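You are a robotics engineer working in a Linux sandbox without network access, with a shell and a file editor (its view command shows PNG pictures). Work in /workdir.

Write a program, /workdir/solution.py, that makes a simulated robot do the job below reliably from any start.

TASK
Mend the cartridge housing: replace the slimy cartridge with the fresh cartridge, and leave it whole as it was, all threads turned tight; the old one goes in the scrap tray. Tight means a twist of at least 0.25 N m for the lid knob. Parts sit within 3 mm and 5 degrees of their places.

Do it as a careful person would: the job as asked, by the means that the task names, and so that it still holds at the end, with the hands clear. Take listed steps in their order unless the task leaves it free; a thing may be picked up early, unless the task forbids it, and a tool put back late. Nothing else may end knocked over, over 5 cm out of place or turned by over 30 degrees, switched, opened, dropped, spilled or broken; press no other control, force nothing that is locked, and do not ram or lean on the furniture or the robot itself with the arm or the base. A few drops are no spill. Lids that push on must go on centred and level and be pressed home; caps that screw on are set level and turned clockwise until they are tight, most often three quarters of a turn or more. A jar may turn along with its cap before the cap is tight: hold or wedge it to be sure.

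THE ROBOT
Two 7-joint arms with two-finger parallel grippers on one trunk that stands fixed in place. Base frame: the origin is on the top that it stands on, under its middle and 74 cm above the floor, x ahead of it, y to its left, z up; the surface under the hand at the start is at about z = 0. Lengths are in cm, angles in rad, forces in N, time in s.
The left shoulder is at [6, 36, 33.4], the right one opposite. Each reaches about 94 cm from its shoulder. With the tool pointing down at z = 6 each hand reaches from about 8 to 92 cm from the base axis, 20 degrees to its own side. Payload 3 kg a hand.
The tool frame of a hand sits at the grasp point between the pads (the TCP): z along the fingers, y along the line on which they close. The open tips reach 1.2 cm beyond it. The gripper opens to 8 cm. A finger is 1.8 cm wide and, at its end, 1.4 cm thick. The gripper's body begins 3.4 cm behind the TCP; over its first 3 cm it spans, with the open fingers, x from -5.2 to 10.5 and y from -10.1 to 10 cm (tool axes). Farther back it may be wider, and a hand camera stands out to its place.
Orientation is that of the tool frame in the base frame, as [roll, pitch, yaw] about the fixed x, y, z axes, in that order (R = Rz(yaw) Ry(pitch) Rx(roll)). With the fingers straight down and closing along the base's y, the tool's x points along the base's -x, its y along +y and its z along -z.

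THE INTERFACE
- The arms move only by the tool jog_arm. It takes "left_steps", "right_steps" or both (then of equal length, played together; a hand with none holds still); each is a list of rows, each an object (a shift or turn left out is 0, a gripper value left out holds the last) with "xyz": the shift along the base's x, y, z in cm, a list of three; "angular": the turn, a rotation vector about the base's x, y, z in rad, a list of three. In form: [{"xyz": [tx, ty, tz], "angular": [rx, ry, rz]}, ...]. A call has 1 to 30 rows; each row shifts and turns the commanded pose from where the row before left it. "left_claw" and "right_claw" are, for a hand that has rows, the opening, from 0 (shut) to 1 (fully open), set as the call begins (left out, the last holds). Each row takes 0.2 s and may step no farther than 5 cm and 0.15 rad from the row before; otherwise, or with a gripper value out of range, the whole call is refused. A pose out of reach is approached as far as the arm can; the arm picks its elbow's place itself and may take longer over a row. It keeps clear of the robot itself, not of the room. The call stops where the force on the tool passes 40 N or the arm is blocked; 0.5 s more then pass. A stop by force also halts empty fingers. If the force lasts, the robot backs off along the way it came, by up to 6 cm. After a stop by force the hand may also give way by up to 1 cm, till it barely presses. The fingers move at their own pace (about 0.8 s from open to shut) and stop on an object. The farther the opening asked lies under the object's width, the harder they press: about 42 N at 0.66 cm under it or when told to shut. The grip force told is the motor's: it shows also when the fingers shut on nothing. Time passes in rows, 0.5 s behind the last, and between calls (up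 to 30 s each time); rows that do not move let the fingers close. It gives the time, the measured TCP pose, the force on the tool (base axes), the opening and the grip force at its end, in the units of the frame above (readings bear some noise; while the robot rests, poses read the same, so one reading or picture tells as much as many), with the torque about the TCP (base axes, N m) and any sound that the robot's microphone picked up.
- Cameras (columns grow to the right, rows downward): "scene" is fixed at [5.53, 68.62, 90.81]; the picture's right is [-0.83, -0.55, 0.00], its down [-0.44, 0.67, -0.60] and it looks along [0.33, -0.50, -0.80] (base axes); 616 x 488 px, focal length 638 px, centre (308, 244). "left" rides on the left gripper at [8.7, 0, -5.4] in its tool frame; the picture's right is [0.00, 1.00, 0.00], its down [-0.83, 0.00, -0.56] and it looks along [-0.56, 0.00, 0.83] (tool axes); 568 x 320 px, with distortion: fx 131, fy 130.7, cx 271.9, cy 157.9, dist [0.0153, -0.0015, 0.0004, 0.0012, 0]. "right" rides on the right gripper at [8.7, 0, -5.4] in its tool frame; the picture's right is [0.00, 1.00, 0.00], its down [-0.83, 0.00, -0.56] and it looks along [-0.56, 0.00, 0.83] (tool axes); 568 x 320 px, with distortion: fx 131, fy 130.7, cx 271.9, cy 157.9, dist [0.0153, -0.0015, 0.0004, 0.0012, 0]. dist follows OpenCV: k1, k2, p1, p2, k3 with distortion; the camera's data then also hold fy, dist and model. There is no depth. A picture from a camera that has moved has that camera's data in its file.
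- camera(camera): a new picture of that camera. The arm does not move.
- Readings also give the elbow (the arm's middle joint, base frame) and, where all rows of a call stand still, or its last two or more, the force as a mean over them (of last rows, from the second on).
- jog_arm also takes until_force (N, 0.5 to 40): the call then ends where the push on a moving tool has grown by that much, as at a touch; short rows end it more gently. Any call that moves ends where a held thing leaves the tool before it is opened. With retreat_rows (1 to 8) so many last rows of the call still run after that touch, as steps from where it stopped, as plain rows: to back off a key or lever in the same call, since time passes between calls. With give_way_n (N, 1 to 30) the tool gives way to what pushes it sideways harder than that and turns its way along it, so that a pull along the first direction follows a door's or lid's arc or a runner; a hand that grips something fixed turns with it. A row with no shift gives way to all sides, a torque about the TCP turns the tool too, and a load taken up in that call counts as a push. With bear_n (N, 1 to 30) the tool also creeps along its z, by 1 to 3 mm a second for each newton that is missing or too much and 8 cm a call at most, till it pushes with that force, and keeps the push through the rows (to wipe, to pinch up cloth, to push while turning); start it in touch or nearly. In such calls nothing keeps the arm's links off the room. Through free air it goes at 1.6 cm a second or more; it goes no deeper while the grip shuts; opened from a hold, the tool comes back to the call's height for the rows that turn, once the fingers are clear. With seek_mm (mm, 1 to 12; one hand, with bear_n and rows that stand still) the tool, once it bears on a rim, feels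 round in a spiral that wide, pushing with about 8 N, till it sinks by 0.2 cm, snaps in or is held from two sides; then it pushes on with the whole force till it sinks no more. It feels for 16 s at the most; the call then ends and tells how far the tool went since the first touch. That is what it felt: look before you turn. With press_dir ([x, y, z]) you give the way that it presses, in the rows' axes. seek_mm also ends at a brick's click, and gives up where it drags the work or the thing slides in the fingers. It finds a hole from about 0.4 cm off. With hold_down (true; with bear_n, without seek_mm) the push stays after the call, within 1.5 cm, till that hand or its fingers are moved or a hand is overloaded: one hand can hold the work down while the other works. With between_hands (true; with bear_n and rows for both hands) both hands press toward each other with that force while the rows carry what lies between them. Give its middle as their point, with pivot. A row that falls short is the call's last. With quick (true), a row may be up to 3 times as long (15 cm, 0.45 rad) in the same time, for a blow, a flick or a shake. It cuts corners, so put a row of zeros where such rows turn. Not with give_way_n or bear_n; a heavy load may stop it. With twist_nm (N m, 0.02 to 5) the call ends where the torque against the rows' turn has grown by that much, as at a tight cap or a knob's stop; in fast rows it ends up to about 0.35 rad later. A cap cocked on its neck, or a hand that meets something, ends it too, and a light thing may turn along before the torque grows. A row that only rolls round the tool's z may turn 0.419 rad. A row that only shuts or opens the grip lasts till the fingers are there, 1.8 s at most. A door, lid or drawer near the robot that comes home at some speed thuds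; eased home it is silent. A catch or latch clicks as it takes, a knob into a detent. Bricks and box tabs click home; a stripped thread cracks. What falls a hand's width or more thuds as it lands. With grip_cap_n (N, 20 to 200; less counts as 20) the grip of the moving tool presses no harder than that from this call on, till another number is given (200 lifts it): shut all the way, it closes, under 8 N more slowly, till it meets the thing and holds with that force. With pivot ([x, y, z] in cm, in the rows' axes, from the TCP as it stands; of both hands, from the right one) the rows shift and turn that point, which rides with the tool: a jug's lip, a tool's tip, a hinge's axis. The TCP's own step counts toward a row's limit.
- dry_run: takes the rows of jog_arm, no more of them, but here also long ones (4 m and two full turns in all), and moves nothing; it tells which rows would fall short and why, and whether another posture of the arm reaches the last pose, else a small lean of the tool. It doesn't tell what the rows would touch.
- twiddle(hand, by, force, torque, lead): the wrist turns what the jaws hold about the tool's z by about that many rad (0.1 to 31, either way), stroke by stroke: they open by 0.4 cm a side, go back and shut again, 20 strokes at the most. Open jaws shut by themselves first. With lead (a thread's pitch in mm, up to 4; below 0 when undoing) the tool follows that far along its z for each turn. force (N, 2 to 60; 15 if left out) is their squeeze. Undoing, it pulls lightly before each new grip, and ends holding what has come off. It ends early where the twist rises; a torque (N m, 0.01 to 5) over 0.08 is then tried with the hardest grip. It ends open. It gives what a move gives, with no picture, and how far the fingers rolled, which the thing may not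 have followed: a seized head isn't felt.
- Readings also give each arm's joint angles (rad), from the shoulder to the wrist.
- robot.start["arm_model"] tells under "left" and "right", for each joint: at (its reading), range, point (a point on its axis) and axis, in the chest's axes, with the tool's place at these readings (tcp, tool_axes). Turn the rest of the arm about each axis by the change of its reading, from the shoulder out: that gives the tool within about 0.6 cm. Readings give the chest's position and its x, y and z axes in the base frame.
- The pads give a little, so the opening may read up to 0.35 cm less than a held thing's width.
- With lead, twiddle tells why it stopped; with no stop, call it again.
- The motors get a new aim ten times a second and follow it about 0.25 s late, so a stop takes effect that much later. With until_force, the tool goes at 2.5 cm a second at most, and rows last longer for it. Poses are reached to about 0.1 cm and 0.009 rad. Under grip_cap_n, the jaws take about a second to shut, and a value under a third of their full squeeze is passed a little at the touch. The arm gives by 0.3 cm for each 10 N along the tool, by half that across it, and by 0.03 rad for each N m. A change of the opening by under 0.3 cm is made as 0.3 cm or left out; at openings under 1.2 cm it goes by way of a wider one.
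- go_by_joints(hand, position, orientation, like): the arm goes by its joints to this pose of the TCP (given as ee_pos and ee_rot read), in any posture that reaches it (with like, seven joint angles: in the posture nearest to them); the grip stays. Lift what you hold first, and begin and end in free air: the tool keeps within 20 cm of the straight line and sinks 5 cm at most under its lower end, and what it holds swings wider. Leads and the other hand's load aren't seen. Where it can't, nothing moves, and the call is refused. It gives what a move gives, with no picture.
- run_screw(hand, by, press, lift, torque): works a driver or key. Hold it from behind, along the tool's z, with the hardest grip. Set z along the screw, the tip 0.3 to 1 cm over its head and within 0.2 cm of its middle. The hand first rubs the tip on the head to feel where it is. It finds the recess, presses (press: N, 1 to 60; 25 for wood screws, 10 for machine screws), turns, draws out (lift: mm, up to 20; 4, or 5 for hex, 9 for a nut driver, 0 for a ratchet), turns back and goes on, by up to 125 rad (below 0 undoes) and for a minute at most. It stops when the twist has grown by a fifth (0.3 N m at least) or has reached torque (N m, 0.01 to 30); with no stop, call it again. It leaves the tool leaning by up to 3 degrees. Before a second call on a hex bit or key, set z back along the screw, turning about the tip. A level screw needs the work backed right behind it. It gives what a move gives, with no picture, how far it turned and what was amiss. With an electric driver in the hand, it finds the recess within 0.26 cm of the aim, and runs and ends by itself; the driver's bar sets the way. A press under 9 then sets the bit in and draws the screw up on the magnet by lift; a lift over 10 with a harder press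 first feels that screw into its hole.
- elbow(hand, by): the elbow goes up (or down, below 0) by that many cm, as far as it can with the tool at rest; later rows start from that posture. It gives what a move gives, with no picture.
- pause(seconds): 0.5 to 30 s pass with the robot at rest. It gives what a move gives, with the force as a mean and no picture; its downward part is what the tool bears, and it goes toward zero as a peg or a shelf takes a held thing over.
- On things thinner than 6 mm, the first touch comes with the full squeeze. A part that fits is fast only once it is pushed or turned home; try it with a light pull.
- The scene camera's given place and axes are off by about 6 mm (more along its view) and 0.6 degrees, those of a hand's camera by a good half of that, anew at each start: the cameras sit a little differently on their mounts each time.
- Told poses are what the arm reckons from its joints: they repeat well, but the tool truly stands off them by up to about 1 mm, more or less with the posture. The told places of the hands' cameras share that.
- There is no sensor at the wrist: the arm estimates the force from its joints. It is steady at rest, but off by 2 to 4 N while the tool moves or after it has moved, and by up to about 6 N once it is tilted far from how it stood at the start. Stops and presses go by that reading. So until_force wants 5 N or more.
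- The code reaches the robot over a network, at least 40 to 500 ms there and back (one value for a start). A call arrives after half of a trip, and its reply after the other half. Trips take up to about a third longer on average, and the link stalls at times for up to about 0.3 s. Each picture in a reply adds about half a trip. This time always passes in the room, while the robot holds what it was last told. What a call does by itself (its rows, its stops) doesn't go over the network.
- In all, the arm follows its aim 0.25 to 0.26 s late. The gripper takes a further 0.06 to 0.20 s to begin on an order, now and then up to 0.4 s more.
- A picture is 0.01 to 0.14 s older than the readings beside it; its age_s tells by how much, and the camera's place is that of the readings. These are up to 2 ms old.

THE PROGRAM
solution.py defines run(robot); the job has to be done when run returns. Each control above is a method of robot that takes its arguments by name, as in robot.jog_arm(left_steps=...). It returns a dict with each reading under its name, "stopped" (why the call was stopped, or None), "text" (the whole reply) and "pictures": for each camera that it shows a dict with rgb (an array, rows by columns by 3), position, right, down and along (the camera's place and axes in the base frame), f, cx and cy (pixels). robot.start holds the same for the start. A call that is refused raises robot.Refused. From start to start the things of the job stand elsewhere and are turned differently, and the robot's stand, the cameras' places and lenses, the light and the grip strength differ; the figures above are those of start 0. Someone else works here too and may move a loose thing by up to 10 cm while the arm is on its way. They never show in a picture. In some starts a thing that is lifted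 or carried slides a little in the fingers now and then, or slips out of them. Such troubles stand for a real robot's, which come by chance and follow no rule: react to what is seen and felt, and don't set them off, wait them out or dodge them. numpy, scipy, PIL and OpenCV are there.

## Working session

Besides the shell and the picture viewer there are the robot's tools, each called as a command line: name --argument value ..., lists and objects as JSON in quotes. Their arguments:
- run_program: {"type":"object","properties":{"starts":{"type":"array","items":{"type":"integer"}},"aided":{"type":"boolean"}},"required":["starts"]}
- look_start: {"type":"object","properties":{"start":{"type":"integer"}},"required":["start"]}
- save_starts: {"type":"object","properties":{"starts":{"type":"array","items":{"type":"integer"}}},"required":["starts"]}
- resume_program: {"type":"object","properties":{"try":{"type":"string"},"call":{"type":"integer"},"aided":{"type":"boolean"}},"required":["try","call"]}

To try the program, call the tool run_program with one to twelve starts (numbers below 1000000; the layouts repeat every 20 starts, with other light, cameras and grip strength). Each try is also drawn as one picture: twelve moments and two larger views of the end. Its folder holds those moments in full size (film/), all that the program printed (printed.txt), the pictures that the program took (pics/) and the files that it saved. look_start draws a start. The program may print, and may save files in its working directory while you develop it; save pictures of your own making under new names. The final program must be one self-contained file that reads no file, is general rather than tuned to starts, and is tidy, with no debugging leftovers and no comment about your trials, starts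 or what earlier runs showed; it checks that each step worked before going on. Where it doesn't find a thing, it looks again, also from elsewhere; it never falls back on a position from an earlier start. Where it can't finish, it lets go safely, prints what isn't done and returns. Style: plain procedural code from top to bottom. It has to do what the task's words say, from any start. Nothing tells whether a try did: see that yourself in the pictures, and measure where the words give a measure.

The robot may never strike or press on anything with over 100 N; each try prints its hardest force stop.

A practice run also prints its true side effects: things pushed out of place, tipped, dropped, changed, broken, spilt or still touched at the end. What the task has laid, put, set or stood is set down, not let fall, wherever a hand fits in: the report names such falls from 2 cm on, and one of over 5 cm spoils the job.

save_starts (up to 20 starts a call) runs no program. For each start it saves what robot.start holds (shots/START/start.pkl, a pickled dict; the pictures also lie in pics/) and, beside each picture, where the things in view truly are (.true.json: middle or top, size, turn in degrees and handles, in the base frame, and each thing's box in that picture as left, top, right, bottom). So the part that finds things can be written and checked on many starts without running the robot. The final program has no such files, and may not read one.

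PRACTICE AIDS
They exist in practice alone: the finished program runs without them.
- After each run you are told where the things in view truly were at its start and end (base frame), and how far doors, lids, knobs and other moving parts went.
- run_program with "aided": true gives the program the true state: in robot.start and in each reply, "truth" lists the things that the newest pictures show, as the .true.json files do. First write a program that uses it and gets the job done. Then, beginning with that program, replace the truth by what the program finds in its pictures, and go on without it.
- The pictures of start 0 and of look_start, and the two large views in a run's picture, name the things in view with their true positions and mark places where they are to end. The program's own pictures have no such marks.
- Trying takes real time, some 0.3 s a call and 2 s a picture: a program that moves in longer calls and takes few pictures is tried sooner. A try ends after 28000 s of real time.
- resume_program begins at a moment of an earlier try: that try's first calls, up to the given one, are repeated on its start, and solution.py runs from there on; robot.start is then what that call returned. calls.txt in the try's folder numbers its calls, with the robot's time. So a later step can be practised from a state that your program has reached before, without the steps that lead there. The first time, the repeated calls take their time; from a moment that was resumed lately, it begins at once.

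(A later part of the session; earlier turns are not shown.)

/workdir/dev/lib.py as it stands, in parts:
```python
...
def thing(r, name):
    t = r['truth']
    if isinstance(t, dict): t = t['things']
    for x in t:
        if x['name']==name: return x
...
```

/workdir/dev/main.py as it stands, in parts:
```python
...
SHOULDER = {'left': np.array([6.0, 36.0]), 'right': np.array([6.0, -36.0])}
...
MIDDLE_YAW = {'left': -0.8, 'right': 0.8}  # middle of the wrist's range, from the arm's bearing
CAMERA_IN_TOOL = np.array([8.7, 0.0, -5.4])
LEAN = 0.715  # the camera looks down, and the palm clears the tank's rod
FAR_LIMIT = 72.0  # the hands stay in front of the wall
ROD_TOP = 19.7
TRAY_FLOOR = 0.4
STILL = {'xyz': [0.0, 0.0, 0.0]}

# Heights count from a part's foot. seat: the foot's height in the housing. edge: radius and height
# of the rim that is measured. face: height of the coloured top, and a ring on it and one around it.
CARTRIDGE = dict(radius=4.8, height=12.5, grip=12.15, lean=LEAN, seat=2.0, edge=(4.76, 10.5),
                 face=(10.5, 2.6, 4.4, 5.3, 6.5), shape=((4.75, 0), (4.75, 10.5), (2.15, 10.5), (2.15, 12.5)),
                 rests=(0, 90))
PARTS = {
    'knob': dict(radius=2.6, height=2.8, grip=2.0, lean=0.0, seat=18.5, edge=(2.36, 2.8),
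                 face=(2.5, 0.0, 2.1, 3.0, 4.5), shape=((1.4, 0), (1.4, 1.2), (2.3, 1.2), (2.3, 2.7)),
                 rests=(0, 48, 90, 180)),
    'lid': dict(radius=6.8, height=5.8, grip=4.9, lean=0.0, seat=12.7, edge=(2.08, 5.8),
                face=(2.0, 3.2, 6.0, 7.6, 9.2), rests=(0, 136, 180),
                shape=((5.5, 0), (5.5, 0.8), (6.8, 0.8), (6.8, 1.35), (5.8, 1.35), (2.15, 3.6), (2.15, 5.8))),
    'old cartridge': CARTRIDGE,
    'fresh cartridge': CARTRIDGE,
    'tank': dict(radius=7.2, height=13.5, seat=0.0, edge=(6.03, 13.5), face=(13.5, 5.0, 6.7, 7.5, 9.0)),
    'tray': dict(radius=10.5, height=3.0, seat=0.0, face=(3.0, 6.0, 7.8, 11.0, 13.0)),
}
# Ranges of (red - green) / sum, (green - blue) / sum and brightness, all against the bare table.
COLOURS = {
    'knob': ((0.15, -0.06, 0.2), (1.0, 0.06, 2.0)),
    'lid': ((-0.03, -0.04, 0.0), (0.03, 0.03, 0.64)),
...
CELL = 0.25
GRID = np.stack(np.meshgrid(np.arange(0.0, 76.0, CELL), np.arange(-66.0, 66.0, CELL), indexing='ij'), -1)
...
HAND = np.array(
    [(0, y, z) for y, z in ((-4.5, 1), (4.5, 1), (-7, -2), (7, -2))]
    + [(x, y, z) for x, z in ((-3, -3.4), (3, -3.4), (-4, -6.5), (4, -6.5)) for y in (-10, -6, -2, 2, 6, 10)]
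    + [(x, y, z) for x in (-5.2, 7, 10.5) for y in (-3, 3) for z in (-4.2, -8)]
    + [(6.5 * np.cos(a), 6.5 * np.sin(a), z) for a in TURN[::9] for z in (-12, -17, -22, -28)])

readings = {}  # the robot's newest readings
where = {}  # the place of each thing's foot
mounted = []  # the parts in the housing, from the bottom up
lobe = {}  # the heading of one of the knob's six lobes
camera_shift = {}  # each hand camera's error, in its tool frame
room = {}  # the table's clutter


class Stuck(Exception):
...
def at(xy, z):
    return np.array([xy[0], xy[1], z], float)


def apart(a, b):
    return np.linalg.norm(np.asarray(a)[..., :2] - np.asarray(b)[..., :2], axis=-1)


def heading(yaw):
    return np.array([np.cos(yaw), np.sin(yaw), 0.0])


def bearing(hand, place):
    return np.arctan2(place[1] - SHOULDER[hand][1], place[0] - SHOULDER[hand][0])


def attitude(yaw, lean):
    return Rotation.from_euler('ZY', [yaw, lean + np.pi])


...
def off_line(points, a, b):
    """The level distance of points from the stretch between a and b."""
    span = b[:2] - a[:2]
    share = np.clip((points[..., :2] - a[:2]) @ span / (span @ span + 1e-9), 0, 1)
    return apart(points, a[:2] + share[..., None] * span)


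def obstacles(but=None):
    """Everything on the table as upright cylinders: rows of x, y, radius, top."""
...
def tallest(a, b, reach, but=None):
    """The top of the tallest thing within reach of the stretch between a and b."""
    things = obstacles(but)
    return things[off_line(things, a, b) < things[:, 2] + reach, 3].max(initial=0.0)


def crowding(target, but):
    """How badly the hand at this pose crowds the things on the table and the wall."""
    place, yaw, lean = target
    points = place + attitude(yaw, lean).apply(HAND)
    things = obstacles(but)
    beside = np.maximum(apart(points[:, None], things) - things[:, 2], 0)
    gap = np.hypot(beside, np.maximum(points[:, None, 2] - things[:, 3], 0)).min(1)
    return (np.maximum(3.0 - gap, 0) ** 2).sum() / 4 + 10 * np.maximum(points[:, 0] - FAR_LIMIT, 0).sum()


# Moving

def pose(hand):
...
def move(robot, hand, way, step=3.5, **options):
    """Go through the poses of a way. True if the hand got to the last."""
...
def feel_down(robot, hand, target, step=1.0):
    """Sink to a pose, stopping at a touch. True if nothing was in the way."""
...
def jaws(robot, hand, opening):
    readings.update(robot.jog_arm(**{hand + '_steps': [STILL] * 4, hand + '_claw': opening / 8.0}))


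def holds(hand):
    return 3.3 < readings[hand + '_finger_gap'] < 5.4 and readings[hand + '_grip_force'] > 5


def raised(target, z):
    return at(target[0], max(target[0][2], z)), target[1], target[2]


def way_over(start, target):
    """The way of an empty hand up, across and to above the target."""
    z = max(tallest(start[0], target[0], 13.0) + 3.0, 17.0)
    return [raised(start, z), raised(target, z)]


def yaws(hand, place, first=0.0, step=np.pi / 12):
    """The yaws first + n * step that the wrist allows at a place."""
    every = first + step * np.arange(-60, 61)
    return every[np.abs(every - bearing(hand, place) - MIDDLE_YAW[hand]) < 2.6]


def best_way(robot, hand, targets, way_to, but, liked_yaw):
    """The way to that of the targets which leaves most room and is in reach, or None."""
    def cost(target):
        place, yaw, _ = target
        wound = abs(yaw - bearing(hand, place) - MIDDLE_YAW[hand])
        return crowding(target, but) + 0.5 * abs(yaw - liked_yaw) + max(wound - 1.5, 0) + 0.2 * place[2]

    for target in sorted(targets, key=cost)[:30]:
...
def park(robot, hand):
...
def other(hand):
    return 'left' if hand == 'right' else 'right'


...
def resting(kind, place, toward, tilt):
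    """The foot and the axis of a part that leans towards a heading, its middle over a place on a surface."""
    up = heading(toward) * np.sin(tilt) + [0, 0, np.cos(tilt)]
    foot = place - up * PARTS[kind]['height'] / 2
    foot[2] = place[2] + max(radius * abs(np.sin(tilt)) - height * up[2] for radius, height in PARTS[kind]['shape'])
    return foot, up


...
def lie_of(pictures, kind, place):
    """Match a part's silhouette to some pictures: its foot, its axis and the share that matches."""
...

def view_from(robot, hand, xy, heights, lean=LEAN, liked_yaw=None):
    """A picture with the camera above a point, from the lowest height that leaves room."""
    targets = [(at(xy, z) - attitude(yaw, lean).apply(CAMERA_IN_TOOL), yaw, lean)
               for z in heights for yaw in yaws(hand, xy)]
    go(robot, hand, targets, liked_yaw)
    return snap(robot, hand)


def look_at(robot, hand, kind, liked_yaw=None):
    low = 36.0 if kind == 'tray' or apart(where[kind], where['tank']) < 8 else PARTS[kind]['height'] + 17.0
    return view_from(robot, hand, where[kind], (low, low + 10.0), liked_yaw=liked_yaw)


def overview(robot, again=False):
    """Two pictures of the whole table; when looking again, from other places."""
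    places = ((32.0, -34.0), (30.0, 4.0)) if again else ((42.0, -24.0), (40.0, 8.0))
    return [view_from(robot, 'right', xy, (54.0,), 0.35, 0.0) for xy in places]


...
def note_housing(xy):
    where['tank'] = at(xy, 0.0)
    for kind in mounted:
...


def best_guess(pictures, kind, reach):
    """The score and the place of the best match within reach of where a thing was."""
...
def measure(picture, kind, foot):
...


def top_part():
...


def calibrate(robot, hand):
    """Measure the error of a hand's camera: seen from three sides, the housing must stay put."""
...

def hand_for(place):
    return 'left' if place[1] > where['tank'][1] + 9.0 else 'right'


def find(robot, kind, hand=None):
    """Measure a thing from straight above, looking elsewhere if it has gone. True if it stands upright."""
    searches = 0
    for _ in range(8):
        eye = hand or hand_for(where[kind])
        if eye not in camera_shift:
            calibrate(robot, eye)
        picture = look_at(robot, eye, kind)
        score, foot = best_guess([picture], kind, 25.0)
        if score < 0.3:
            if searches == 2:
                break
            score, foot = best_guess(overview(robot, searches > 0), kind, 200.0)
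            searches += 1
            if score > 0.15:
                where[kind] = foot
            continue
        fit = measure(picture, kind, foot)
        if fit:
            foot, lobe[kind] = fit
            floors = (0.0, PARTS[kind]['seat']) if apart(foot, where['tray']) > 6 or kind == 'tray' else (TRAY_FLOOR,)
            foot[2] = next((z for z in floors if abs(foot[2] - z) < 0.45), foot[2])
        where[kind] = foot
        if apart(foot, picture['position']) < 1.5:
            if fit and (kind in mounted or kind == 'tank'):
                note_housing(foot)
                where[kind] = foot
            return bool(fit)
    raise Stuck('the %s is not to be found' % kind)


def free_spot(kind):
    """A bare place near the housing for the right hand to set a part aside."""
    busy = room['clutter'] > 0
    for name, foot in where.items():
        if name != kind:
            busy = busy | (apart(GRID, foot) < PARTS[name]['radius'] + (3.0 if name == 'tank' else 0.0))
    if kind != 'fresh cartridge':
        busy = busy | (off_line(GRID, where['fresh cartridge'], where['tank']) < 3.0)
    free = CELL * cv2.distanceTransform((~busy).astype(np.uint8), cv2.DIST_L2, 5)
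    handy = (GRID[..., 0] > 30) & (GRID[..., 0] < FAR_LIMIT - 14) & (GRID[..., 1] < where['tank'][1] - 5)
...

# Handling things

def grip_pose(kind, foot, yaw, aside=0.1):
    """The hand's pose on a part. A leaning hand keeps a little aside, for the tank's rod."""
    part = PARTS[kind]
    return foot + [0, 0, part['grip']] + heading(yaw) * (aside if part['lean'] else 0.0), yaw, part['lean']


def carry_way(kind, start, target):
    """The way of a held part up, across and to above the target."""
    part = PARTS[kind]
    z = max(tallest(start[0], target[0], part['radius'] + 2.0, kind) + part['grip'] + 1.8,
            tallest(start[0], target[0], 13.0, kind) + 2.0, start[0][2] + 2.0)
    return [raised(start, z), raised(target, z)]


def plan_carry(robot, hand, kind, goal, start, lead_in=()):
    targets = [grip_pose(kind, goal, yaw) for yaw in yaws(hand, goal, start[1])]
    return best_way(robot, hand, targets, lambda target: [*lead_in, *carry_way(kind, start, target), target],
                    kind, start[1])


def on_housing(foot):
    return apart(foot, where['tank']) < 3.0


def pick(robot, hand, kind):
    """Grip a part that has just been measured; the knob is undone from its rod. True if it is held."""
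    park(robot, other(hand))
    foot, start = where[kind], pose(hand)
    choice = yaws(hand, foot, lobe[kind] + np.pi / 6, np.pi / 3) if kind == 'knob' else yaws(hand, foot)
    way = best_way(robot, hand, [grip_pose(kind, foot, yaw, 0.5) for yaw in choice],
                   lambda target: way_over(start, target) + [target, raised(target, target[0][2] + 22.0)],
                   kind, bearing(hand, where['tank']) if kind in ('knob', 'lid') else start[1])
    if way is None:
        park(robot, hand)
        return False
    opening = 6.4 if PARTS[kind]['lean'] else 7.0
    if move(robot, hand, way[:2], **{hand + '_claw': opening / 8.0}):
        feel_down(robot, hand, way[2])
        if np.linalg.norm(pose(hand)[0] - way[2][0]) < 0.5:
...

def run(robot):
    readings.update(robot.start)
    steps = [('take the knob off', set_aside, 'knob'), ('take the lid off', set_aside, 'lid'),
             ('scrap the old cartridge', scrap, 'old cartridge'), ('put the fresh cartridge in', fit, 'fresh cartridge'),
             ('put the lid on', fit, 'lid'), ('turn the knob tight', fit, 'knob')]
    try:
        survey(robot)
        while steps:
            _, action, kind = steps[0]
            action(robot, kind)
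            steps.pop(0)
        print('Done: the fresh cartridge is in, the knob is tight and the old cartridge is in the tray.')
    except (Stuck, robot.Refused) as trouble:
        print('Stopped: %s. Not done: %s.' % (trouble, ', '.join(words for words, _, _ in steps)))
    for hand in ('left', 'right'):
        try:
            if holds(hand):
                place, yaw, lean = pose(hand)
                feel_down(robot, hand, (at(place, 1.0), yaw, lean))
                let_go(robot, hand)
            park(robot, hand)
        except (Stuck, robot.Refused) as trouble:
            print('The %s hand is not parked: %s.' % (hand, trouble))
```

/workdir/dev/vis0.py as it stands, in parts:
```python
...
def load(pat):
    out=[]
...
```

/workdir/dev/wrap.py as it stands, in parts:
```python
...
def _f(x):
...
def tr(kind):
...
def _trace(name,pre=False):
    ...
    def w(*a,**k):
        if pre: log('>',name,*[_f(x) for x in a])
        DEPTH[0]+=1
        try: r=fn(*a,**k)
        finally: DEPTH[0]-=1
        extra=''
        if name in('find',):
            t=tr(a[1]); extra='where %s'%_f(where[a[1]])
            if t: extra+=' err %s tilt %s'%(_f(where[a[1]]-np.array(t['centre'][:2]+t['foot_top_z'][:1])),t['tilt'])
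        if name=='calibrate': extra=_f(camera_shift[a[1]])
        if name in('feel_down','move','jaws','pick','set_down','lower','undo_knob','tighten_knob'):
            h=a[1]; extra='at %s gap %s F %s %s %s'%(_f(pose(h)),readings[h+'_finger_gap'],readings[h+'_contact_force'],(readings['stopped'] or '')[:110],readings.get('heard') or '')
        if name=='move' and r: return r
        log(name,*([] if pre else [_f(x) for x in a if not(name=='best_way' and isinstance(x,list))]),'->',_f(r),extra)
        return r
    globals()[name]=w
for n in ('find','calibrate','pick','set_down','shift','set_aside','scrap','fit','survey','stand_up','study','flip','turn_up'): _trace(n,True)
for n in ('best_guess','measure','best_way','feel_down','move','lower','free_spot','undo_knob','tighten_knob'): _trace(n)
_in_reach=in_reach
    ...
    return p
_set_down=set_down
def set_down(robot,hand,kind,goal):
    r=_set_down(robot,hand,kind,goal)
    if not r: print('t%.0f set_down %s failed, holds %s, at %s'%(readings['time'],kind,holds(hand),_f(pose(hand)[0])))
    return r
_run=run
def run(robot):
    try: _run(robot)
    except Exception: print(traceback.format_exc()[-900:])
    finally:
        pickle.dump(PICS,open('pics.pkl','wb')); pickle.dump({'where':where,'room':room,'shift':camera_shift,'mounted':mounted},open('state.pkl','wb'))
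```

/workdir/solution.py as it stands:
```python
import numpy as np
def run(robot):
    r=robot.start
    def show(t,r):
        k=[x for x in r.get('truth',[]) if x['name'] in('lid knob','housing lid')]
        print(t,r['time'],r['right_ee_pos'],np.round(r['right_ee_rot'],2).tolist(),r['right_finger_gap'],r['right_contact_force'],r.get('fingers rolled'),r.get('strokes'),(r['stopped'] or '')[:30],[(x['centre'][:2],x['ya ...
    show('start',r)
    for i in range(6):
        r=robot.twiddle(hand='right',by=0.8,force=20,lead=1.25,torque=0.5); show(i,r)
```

```bash
cd /workdir && cp dev/main.py dev/main_v1.py && python - <<'EOF'
import re
s=open('dev/main.py').read()
def rep(a,b,cnt=1):
    global s
    assert s.count(a)==cnt,(a,s.count(a))
    s=s.replace(a,b)
def cut(a,b,new):
    global s
    i=s.index(a); j=s.index(b,i) if b else len(s)
    s=s[:i]+new+s[j:]

cut("# Heights count from","# Ranges of (red",'''# Heights count from a part's foot. seat: the foot's height in the housing. edge: radius and height
# of the rim that is measured. face: height of the coloured top, and a ring on it and one around it.
# leans: those of a hand on the upright part. swing: the hand's least and greatest lean on a fallen one.
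# shape: the profile, as radii and heights. rests: the tilts in degrees at which it can come to rest.
CARTRIDGE = dict(radius=4.8, height=12.5, seat=2.0, edge=(4.76, 10.5), face=(10.5, 2.6, 4.4, 5.3, 6.5),
                 grip=12.15, leans=(LEAN,), swing=(-0.6, 0.97), rests=(0, 90),
                 shape=((4.75, 0), (4.75, 10.5), (2.15, 10.5), (2.15, 12.5)))
PARTS = {
    'knob': dict(radius=2.6, height=2.8, seat=18.5, edge=(2.36, 2.8), face=(2.5, 0.0, 2.1, 3.0, 4.5),
                 grip=2.0, leans=(0.0, 0.8, -0.45), swing=(-0.45, 0.8), rests=(48, 90, 180),
                 shape=((1.4, 0), (1.4, 1.2), (2.3, 1.2), (2.3, 2.7))),
    'lid': dict(radius=6.8, height=5.8, seat=12.7, edge=(2.08, 5.8), face=(2.0, 3.2, 6.0, 7.6, 9.2),
                grip=4.9, leans=(0.0,), swing=(-0.6, 0.97), rests=(0, 136, 180),
                shape=((5.5, 0), (5.5, 0.8), (6.8, 0.8), (6.8, 1.35), (5.8, 1.35), (2.15, 3.6), (2.15, 5.8))),
    'old cartridge': CARTRIDGE,
    'fresh cartridge': CARTRIDGE,
    'tank': dict(radius=7.2, height=13.5, seat=0.0, edge=(6.03, 13.5), face=(13.5, 5.0, 6.7, 7.5, 9.0)),
    'tray': dict(radius=10.5, height=3.0, seat=0.0, face=(3.0, 6.0, 7.8, 11.0, 13.0)),
}
''')
rep("TRAY_FLOOR = 0.4\n","TRAY_FLOOR = 0.4\nTHREAD = 0.5  # the knob's travel on its rod\nUP = np.array([0.0, 0.0, 1.0])\n")
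rep("for z in (-12, -17, -22, -28)])\n","for z in (-12, -17, -22, -28)])\nFOREARM = np.array([(x, y, z) for x, z in ((-9, -5.5), (-15, -2)) for y in (-8, 0, 8)])  # from the wrist\n")
rep("room = {}  # the table's clutter\n","room = {}  # the table's clutter\nbarred = []  # poses that a hand did not get to\n")
cut("def crowding(","# Moving",'''def crowding(hand, target, but):
    """How badly the arm at this pose crowds the things on the table and the wall."""
    place, yaw, lean = target
    wrist = place + attitude(yaw, lean).apply([0, 0, -20.7])
    points = np.vstack([place + attitude(yaw, lean).apply(HAND),
                        wrist + Rotation.from_euler('z', bearing(hand, wrist)).apply(FOREARM)])
    things = obstacles(but)
    beside = np.maximum(apart(points[:, None], things) - things[:, 2], 0)
    gap = np.hypot(beside, np.maximum(points[:, None, 2] - things[:, 3], 0)).min(1)
    return (np.maximum(3.0 - gap, 0) ** 2).sum() / 4 + 10 * np.maximum(points[:, 0] - FAR_LIMIT, 0).sum()


def awkwardness(hand, places):
    """Grows where places on the table lie far from a hand's shoulder or behind the housing."""
    reach = apart(places, SHOULDER[hand]) + 0.01
    wrist = places[..., :2] + (SHOULDER[hand] - places[..., :2]) * (10 / reach)[..., None]
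    return 0.2 * reach + np.maximum(reach - 68, 0) + 2 * np.maximum(18 - apart(wrist, where['tank']), 0)


def on_housing(foot):
    return apart(foot, where['tank']) < 3.0


def hand_for(place):
    return 'right' if on_housing(place) else min(SHOULDER, key=lambda hand: awkwardness(hand, place))


''')
rep('''        place, yaw, _ = target
        wound = abs(yaw - bearing(hand, place) - MIDDLE_YAW[hand])
        return crowding(target, but) + 0.5 * abs(yaw - liked_yaw) + max(wound - 1.5, 0) + 0.2 * place[2]
''','''        place, yaw, lean = target
        wound = abs(yaw - bearing(hand, place) - MIDDLE_YAW[hand])
        failures = sum(np.linalg.norm(place - bad[0]) < 2.0 and np.hypot(yaw - bad[1], lean - bad[2]) < 0.4
                       for bad in barred)
        return (crowding(hand, target, but) + 20 * failures + 0.5 * abs(yaw - liked_yaw) + max(wound - 1.5, 0)
                + 2 * abs(lean) + 0.2 * place[2])
''')
rep('''def view_from(robot, hand, xy, heights, lean=LEAN, liked_yaw=None):
    """A picture with the camera above a point, from the lowest height that leaves room."""
    targets = [(at(xy, z) - attitude(yaw, lean).apply(CAMERA_IN_TOOL), yaw, lean)
''','''def view_from(robot, hand, xy, heights, lean=LEAN, liked_yaw=None, back=0.0):
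    """A picture with the camera above a point, or back from there, from the lowest height that leaves room."""
    targets = [(at(xy, z) + back * heading(yaw) - attitude(yaw, lean).apply(CAMERA_IN_TOOL), yaw, lean)
''')
rep('''def look_at(robot, hand, kind, liked_yaw=None):''','''def look_at(robot, hand, kind, liked_yaw=None, back=0.0):''')
rep("(low, low + 10.0), liked_yaw=liked_yaw)","(low, low + 10.0), LEAN, liked_yaw, back)")
cut("def hand_for(place):\n    return 'left' if","# Handling things",'''def find(robot, kind, hand=None):
    """Measure a thing from straight above, looking elsewhere if it has gone. True if it stands upright."""
    searches = misses = 0
    for _ in range(10):
        eye = hand or hand_for(where[kind])
        if eye not in camera_shift:
            calibrate(robot, eye)
        picture = look_at(robot, eye, kind)
        score, foot = best_guess([picture], kind, 25.0)
        if score < 0.3:
            if searches == 2:
                break
            score, foot = best_guess(overview(robot, searches > 0), kind, 200.0)
            searches += 1
            if score > 0.15:
                where[kind] = foot
            continue
        fit = measure(picture, kind, foot)
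        if fit is None or fit[0][2] < -0.6:
            where[kind] = foot
            misses += 1
            if misses == 3:
                return False
            continue
        foot, lobe[kind] = fit
        if kind != 'tray' and apart(foot, where['tray']) < 6.0 and foot[2] < 1.0:
            foot[2] = TRAY_FLOOR
        foot[2] = next((z for z in (0.0, PARTS[kind]['seat']) if abs(foot[2] - z) < 0.3), foot[2])
        if kind in mounted or kind == 'tank':
            note_housing(foot)
        where[kind] = foot
        if apart(foot, picture['position']) < 1.5:
            return True
    raise Stuck('the %s is not to be found' % kind)


def study(robot, hand, kind):
    """Look at a fallen part from three sides. Notes its foot and tells its axis."""
    pictures = [look_at(robot, hand, kind, bearing(hand, where[kind]) + MIDDLE_YAW[hand] + turn, 9.0)
                for turn in (-1.5, 0.0, 1.5)]
    foot, up, share = lie_of(pictures, kind, at(where[kind], 0.0))
    if share < 0.7:
        return None
    where[kind] = foot
    return up


def free_spot(hand, kind):
    """A bare place near the housing where a hand can set a part aside."""
    busy = room['clutter'] > 0
    for name, foot in where.items():
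        if name != kind:
            busy = busy | (apart(GRID, foot) < PARTS[name]['radius'] + (3.0 if name == 'tank' else 0.0))
    if kind != 'fresh cartridge':
        busy = busy | (off_line(GRID, where['fresh cartridge'], where['tank']) < 3.0)
    free = CELL * cv2.distanceTransform((~busy).astype(np.uint8), cv2.DIST_L2, 5) - PARTS[kind]['radius']
    usable = ((free > 2.0) & (GRID[..., 0] > 20) & (GRID[..., 0] < FAR_LIMIT - 14)
              & (apart(GRID, np.zeros(2)) > 32) & (apart(GRID, SHOULDER[hand]) > 25))
    if not usable.any():
        raise Stuck('there is no room to set the %s aside' % kind)
    cost = apart(GRID, where['tank']) + 4 * np.maximum(8.0 - free, 0) + 2 * awkwardness(hand, GRID)
    return at(GRID[usable][np.argmin(cost[usable])], 0.0)


''')
cut("# Handling things","def run(robot):",'''# Handling things

def grip_pose(kind, foot, up, yaw, lean, aside=0.14):
    """The hand's pose on a part. A leaning hand keeps a little aside, for the tank's rod."""
    return foot + up * PARTS[kind]['grip'] + heading(yaw) * aside * lean, yaw, lean


def grips(hand, kind, up):
    """The yaws and leans at which a hand can take a part with this axis."""
    part, foot = PARTS[kind], where[kind]
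    if abs(up[2]) < 0.99:
        choice = yaws(hand, foot, np.arctan2(up[1], up[0]), np.pi)
    else:
        choice = yaws(hand, foot, lobe[kind] + np.pi / 6, np.pi / 3) if kind == 'knob' else yaws(hand, foot)
    return [(yaw, np.clip(np.arctan2(up @ heading(yaw), up[2]) + lean, *part['swing']))
            for yaw in choice for lean in part['leans'][:1 if on_housing(foot) else None]]


def reach_for(robot, hand, targets, kind, opening):
    """Lower the open hand to the best of some poses on a part. True if it got there."""
    park(robot, other(hand))
    start = pose(hand)
    way = best_way(robot, hand, targets,
                   lambda target: way_over(start, target) + [target, raised(target, target[0][2] + 22.0)],
                   kind, bearing(hand, where['tank']) if kind in ('knob', 'lid') else start[1])
    if way is None:
        park(robot, hand)
        return False
    if move(robot, hand, way[:2], **{hand + '_claw': opening / 8.0}):
        feel_down(robot, hand, way[2])
        if np.linalg.norm(pose(hand)[0] - way[2][0]) < 0.5:
            return True
    barred.append(way[2])
    return False


def surround(robot, hand, kind, up=UP):
    """Put the open fingers round a part that has just been measured. True if they got there."""
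    foot = where[kind]
    targets = [grip_pose(kind, foot, up, yaw, lean, 0.7) for yaw, lean in grips(hand, kind, up)]
    if not reach_for(robot, hand, targets, kind, 6.4 if on_housing(foot) and 'cartridge' in kind else 7.2):
        return False
    move(robot, hand, [grip_pose(kind, foot, up, *pose(hand)[1:])])
    return True


def turn_knob(robot, hand, sense, **options):
    """Turn the knob up (-1) or down (1) its rod till it stops. Tells why it did."""
    for _ in range(9):
        place, yaw, _ = pose(hand)
        move(robot, hand, [(at(place, PARTS['knob']['seat'] + PARTS['knob']['grip'] + 0.2), yaw, 0.0)])
        readings.update(robot.twiddle(hand=hand, by=7 * sense, force=20, lead=1.25 * sense, **options))
        if readings['stopped'] and (sense > 0 or 'come off' in readings['stopped']):
            return readings['stopped']
    return ''


def pick(robot, hand, kind, up):
    """Grip a part that has just been measured; the knob is undone from its rod. True if it is held."""
    if surround(robot, hand, kind, up):
        if kind != 'knob' or not on_housing(where[kind]) or turn_knob(robot, hand, -1):
            jaws(robot, hand, 0.0)
            if holds(hand):
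                return True
    let_go(robot, hand)
    return False


def let_go(robot, hand):
    if readings[hand + '_finger_gap'] < 6.0:
        jaws(robot, hand, 6.4)
    place, yaw, lean = pose(hand)
    move(robot, hand, [(place + heading(yaw) * 0.7 * lean + [0, 0, 5.0], yaw, lean)], 2.0)


def carry_way(kind, start, target):
    """The way of a held part up, across and down to the target."""
    part = PARTS[kind]
    sweep = part['radius'] + 2.0 + part['grip'] * min(abs(target[2] - start[2]), 1.0)
    z = max(tallest(start[0], target[0], sweep, kind) + part['grip'] + 1.8,
            tallest(start[0], target[0], 13.0, kind) + 2.0, start[0][2] + 2.0)
    return [raised(start, z), raised(target, z), target]


def lower(robot, hand, target):
    """Lower a held part till it rests. Tells how far above the target that is."""
    place, yaw, lean = target
    if feel_down(robot, hand, (place + [0, 0, 2.0], yaw, lean)) and holds(hand):
        feel_down(robot, hand, (place - [0, 0, 1.0], yaw, lean), 0.25)
    return pose(hand)[0][2] - place[2]


def set_down(robot, hand, kind, goal, skew):
    """Take a held part, which leans by skew more than the hand, to a goal. True if it rests there."""
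    start = pose(hand)
    lean = np.clip(-skew, *PARTS[kind]['swing'])
    targets = [grip_pose(kind, *resting(kind, goal, yaw, lean + skew), yaw, lean) for yaw in yaws(hand, goal, start[1])]
    way = best_way(robot, hand, targets, lambda target: carry_way(kind, start, target), kind, start[1])
    if way is None or not move(robot, hand, way[:-1], 3.0) or not holds(hand):
        return False
    high = lower(robot, hand, way[-1])
    if not on_housing(goal):
        return holds(hand) and high < 1.8
    if 0.35 < high < 2.5 and holds(hand):
        readings.update(robot.jog_arm(**{hand + '_steps': [STILL] * 3}, bear_n=10, seek_mm=4, press_dir=[0, 0, -1]))
        high = pose(hand)[0][2] - way[-1][0][2]
    return holds(hand) and -0.6 < high < 0.45


def deliver(robot, hand, kind, goal, up):
    """Leave a held part at a goal, or else in a free place. True if it was left at the goal."""
    x, _, z = attitude(*pose(hand)[1:]).inv().apply(up)
    for attempt in range(4):
        spot = free_spot(hand, kind) if attempt else goal
        done = set_down(robot, hand, kind, spot, np.arctan2(-x, -z))
        if done or not holds(hand):
            where[kind] = spot.copy() if done else at(pose(hand)[0], 0.0)
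            let_go(robot, hand)
            return done and not attempt
        if spot[2] == 0.0:
            room['clutter'][apart(GRID, spot) < PARTS[kind]['radius']] = 6.0
    raise Stuck('the %s cannot be set down' % kind)


def shift(robot, hand, kind, goal, up=UP):
    """Take a measured part to a goal. True if it was left there."""
    if not pick(robot, hand, kind, up):
        return False
    if kind in mounted:
        mounted.remove(kind)
    return deliver(robot, hand, kind, goal, up)


def find_upright(robot, kind, hand=None):
    """Measure a thing. A part that has fallen over is first stood up in a free place."""
    for _ in range(7):
        if find(robot, kind, hand):
            return
        if 'shape' in PARTS[kind] and kind not in mounted:
            helper = hand_for(where[kind])
            up = study(robot, helper, kind)
            if up is not None and not (kind == 'lid' and up[2] < 0):
                shift(robot, helper, kind, free_spot(helper, kind), up)
    raise Stuck('the %s does not stand upright' % kind)


# The steps of the job

def set_aside(robot, kind):
    for _ in range(6):
        find_upright(robot, kind)
        if where[kind][2] < 0.2 and apart(where[kind], where['tank']) > PARTS[kind]['radius'] + 9.0:
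            return
        hand = hand_for(where[kind])
        shift(robot, hand, kind, free_spot(hand, kind))
    raise Stuck('the %s cannot be taken off' % kind)


def scrap(robot, kind):
    for _ in range(6):
        find_upright(robot, 'tray')
        hand = hand_for(where['tray'] if on_housing(where[kind]) else where[kind])
        find_upright(robot, kind, hand)
        if apart(where[kind], where['tray']) < 3.2 and where[kind][2] < 1.0:
            return
        if not shift(robot, hand, kind, where['tray'] + [0, 0, TRAY_FLOOR]):
            find_upright(robot, kind)
    raise Stuck('the %s cannot be put into the tray' % kind)


def seat(robot, kind):
    """Put a part into its place in the housing; the knob comes to rest on the start of its thread."""
    slack = THREAD if kind == 'knob' else 0.0
    for _ in range(6):
        hand = hand_for(where[kind])
        find_upright(robot, top_part(), hand)
        goal = at(where['tank'], PARTS[kind]['seat'] + slack)
        find_upright(robot, kind)
        done = shift(robot, hand_for(where[kind]), kind, goal)
        find_upright(robot, kind, hand if done else None)
        if apart(where[kind], goal) < 0.25 + slack / 2 and abs(where[kind][2] - goal[2]) <= slack:
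            return
        if kind != 'fresh cartridge' and on_housing(where[kind]):
            set_aside(robot, kind)
    raise Stuck('the %s does not go into its place' % kind)


def tighten(robot, hand, kind):
    """Run the knob down its rod. True if a further twist no longer moves it and it sits on the lid."""
    tight = False
    for _ in range(3):
        if not find(robot, kind, hand) or not on_housing(where[kind]):
            return False
        if tight:
            return where[kind][2] == PARTS[kind]['seat']
        if surround(robot, hand, kind) and turn_knob(robot, hand, 1, torque=0.5):
            readings.update(robot.twiddle(hand=hand, by=0.6, force=20, lead=1.25, torque=0.45))
            tight = 'torque asked for' in (readings['stopped'] or '') and readings['fingers rolled'] < 0.25
        let_go(robot, hand)
    return False


def fit(robot, kind):
    for _ in range(3):
        seat(robot, kind)
        if kind != 'knob' or tighten(robot, 'right', kind):
            mounted.append(kind)
            return
        set_aside(robot, kind)
    raise Stuck('the %s does not turn tight' % kind)


''')
open('dev/main.py','w').write(s)
EOF
python -m pyflakes dev/main.py 2>&1 | head; python -c "import sys; sys.path.insert(0,'dev'); import main"; cat /tmp/t6.py; cat shots/0/pics/000_scene.true.json | head -c 2500
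```

```text
python3.13: No module named pyflakes
import sys; sys.path.insert(0,'dev'); from off import *
import json
ims=[]
for run in sys.argv[1:]:
    P=pics(run); ps=[pic(p) for p in P[:2]]
    M.where.clear(); M.mounted.clear(); M.room.clear(); M.overview=lambda r,a=False: ps
    M.survey(None); c=M.room['clutter']
    sc=[round(float(M.sighting(ps,k,z)[0]),2) for k,z in (('knob',18.5),('fresh cartridge',0),('tray',0))]
    n=int(run.split('start')[1])%20; t=None
    for f in glob.glob('shots/%d/pics/*.true.json'%n):
        j=json.load(open(f)); j=j['things'] if isinstance(j,dict) else j
        for x in j:
            if x['name']=='leaflet': t=x
    im=cv2.applyColorMap((c*9).astype(np.uint8),cv2.COLORMAP_JET); under=-1
    if t:
        a=np.radians(t['yaw']); d=M.GRID-t['centre'][:2]; u=d@[np.cos(a),np.sin(a)]; v=d@[-np.sin(a),np.cos(a)]
        h=np.where(np.abs(u)<21,np.maximum(26.5*(1-np.abs(v)/9.65),0),0)
        cs,_=cv2.findContours((h>0).astype(np.uint8),0,2); cv2.drawContours(im,cs,-1,(255,255,255),1)
        under=(h-cv2.dilate(c,M.disc(4.0))).max()
    k=l=None
    try: k=M.free_spot("knob"); M.where["knob"]=k; l=M.free_spot("lid"); M.where["lid"]=l
    except M.Stuck: pass
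    for name,f in M.where.items(): cv2.circle(im,(int((f[1]+66)*4),int(f[0]*4)),int(M.PARTS[name]['radius']*4),(255,255,255),1)
    print(run,sc,'under %.1f'%under,k,l); ims.append(cv2.resize(im[::-1,::-1],None,fx=.75,fy=.75))
tile(ims,4,'pics/m.png')
{"time_s": 0.0, "things": [{"name": "fresh cartridge", "centre": [24.7, -15.4, 6.3], "size": [9.6, 9.6, 12.5], "yaw": 170.0, "tilt": 0, "foot_top_z": [0.0, 12.5], "box": [440, 141, 501, 211]}, {"name": "housing lid", "centre": [35.0, 10.0, 15.6], "size": [13.6, 13.6, 5.8], "yaw": -90.0, "tilt": 0, "foot_top_z": [12.7, 18.5], "box": [311, 177, 398, 244]}, {"name": "lid knob", "centre": [35.0, 10.0, 19.9], "size": [5.1, 4.4, 2.8], "yaw": -90.0, "tilt": 0, "foot_top_z": [18.5, 21.3], "box": [341, 164, 373, 196]}, {"name": "scrap", "top": [37.7, 37.7, 0.4], "size": [14.4, 14.4], "yaw": -98.0}, {"name": "leaflet", "centre": [60.5, 34.2, 13.3], "size": [42.0, 19.3, 26.5], "yaw": -85.0, "tilt": 0, "foot_top_z": [0.0, 26.5], "box": [0, 143, 259, 420]}, {"name": "scrap tray", "centre": [37.7, 37.7, 1.5], "size": [15.0, 15.0, 3.0], "yaw": -98.0, "tilt": 0, "foot_top_z": [0.0, 3.0], "box": [172, 307, 307, 436]}, {"name": "housing tank", "centre": [35.0, 10.0, 9.9], "size": [23.6, 16.0, 19.7], "yaw": -90.0, "tilt": 0, "foot_top_z": [0.0, 19.7], "box": [286, 214, 411, 312]}]}
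```

```bash
cd /workdir && sed -i 's/M.free_spot("knob")/M.free_spot("right","knob")/; s/M.free_spot("lid")/M.free_spot("right","lid")/' /tmp/t6.py && sed -i "s/print(run,sc,'under %.1f'%under,k,l)/print(run,M.where['tank'],k,l,[M.hand_for(M.where[x]) for x in ('knob','lid','fresh cartridge','tray')])/" /tmp/t6.py && python /tmp/t6.py runs/020_start*
```

```text
runs/020_start0 [34.75  9.75  0.  ] [ 41.5 -10.    0. ] [57.5  -3.25  0.  ] ['right', 'right', 'right', 'left']
runs/020_start1 [35.25 -0.75  0.  ] [ 25.5 -19.5   0. ] [ 57.5 -20.    0. ] ['right', 'right', 'right', 'left']
runs/020_start10 [25.   -5.25  0.  ] [ 31.  -37.5   0. ] [49.75 -7.75  0.  ] ['right', 'right', 'right', 'left']
runs/020_start11 [25.5  -0.75  0.  ] [ 40.25 -15.5    0.  ] [ 46.25 -31.75   0.  ] ['right', 'right', 'right', 'left']
runs/020_start13 [34.25  4.5   0.  ] [ 47.75 -11.5    0.  ] [57.75  1.25  0.  ] ['right', 'right', 'right', 'left']
runs/020_start15 [29.75 -0.5   0.  ] [ 37. -20.   0.] [ 52.5 -11.5   0. ] ['right', 'right', 'right', 'left']
runs/020_start16 [20.25  0.    0.  ] [ 36.   -13.75   0.  ] [ 42.75 -30.     0.  ] ['right', 'right', 'right', 'left']
runs/020_start17 [35.5  4.5  0. ] [ 45.5 -14.    0. ] [ 48. -31.   0.] ['right', 'right', 'right', 'left']
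runs/020_start2 [35.25 -0.5   0.  ] [ 45.5  -18.75   0.  ] [ 48.75 -35.5    0.  ] ['right', 'right', 'right', 'left']
runs/020_start3 [25.   4.5  0. ] [40.75 -9.25  0.  ] [ 31.   -39.25   0.  ] ['right', 'right', 'right', 'left']
runs/020_start7 [35.  -5.5  0. ] [ 48.   -21.75   0.  ] [ 29.25 -45.5    0.  ] ['right', 'right', 'right', 'left']
runs/020_start8 [29.5   5.25  0.  ] [ 35.25 -14.75   0.  ] [51.25 -7.5   0.  ] ['right', 'right', 'right', 'left']
```

View /workdir/pics/m.png

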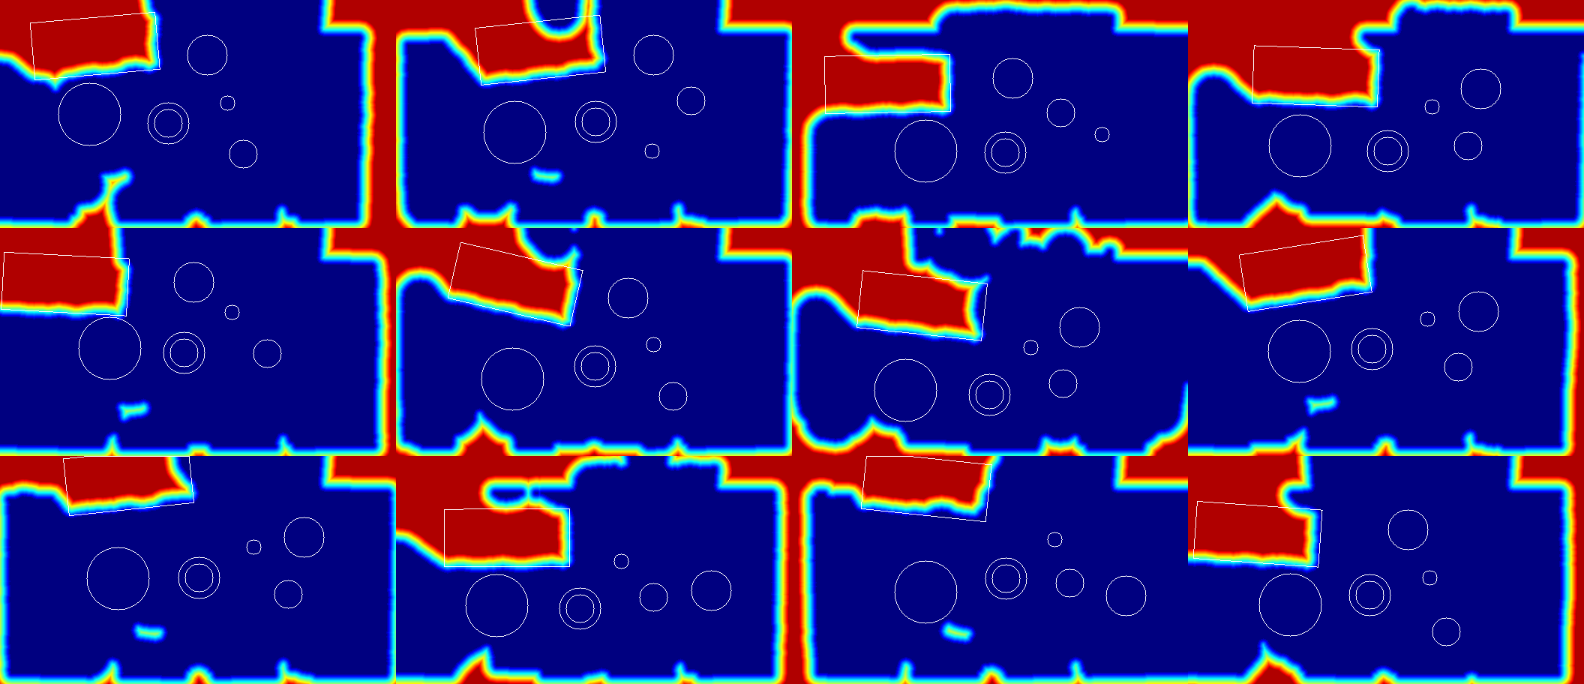

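```bash
cd /workdir && sed -i 's/4 \* np.maximum(8.0 - free, 0)/4 * np.maximum(6.0 - free, 0)/' dev/main.py && python - <<'EOF'
s=open('dev/wrap.py').read()
s=s.replace("if name in('feel_down','move','jaws','pick','set_down','lower','undo_knob','tighten_knob'):","if name=='study' and r is not None:\n            t=tr(a[2]); extra='foot %s tilt %.0f'%(_f(where[a[2]]),np.degrees(np.arccos(r[2])))\n            if t: extra+=' centre err %s true tilt %s'%(_f(where[a[2]]+r*PARTS[a[2]]['height']/2-t['centre']),t['tilt'])\n        if name in('feel_down','move','jaws','pick','set_down','lower','turn_knob','surround'):")
s=s.replace("'stand_up','study','flip','turn_up')","'study','turn_over','seat','tighten','surround')")
s=s.replace("'undo_knob','tighten_knob'): _trace(n)","'turn_knob','lie_of'): _trace(n)")
i=s.index("_set_down=set_down"); j=s.index("_run=run")
s=s[:i]+'''_set_down=set_down
DROPS={}
RNG=[None]
def set_down(robot,hand,kind,goal,skew):
    key=(kind,bool(on_housing(goal)))
    if DROPS.get(key,0)>0 and abs(skew+pose(hand)[2])<0.1:
        DROPS[key]-=1
        start=pose(hand); way=carry_way(kind,start,grip_pose(kind,goal,UP,start[1],start[2]))
        a,b=way[0][0],way[1][0]; L=np.linalg.norm(b-a); d=RNG[0].uniform(*DROP_AT[kind]); fr=min(d/L,1) if not key[1] else max(1-d/L,0)
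        if move(robot,hand,[way[0],(a+(b-a)*fr,start[1],start[2])],3.0):
            jaws(robot,hand,8.0); print('t%.0f DROP %s at %.1f from the housing'%(readings['time'],kind,apart(pose(hand)[0],where['tank'])))
        return False
    r=_set_down(robot,hand,kind,goal,skew)
    if not r: print('t%.0f set_down %s failed, holds %s, at %s, %.1f from the housing'%(readings['time'],kind,holds(hand),_f(pose(hand)[0]),apart(pose(hand)[0],where['tank'])))
    return r
_study=study
def study(robot,hand,kind):
    r=_study(robot,hand,kind); t=tr(kind)
    print('t%.0f study %s tilt %s true %s'%(readings['time'],kind,None if r is None else round(np.degrees(np.arccos(r[2]))),t and (t['tilt'],t['centre'])))
    return r
'''+s[j:]
s=s.replace("    try: _run(robot)\n","    RNG[0]=np.random.default_rng(int(robot.start['pictures']['scene']['rgb'].sum()))\n    try: _run(robot); print('end t%.0f'%readings['time'])\n")
open('dev/wrap.py','w').write(s)
EOF
cat dev/main.py dev/wrap.py > solution.py; python -c "
import pickle; d=pickle.load(open('shots/0/start.pkl','rb')); print(d['pictures'].keys())"
```

```text
dict_keys(['scene', 'right', 'left'])
```

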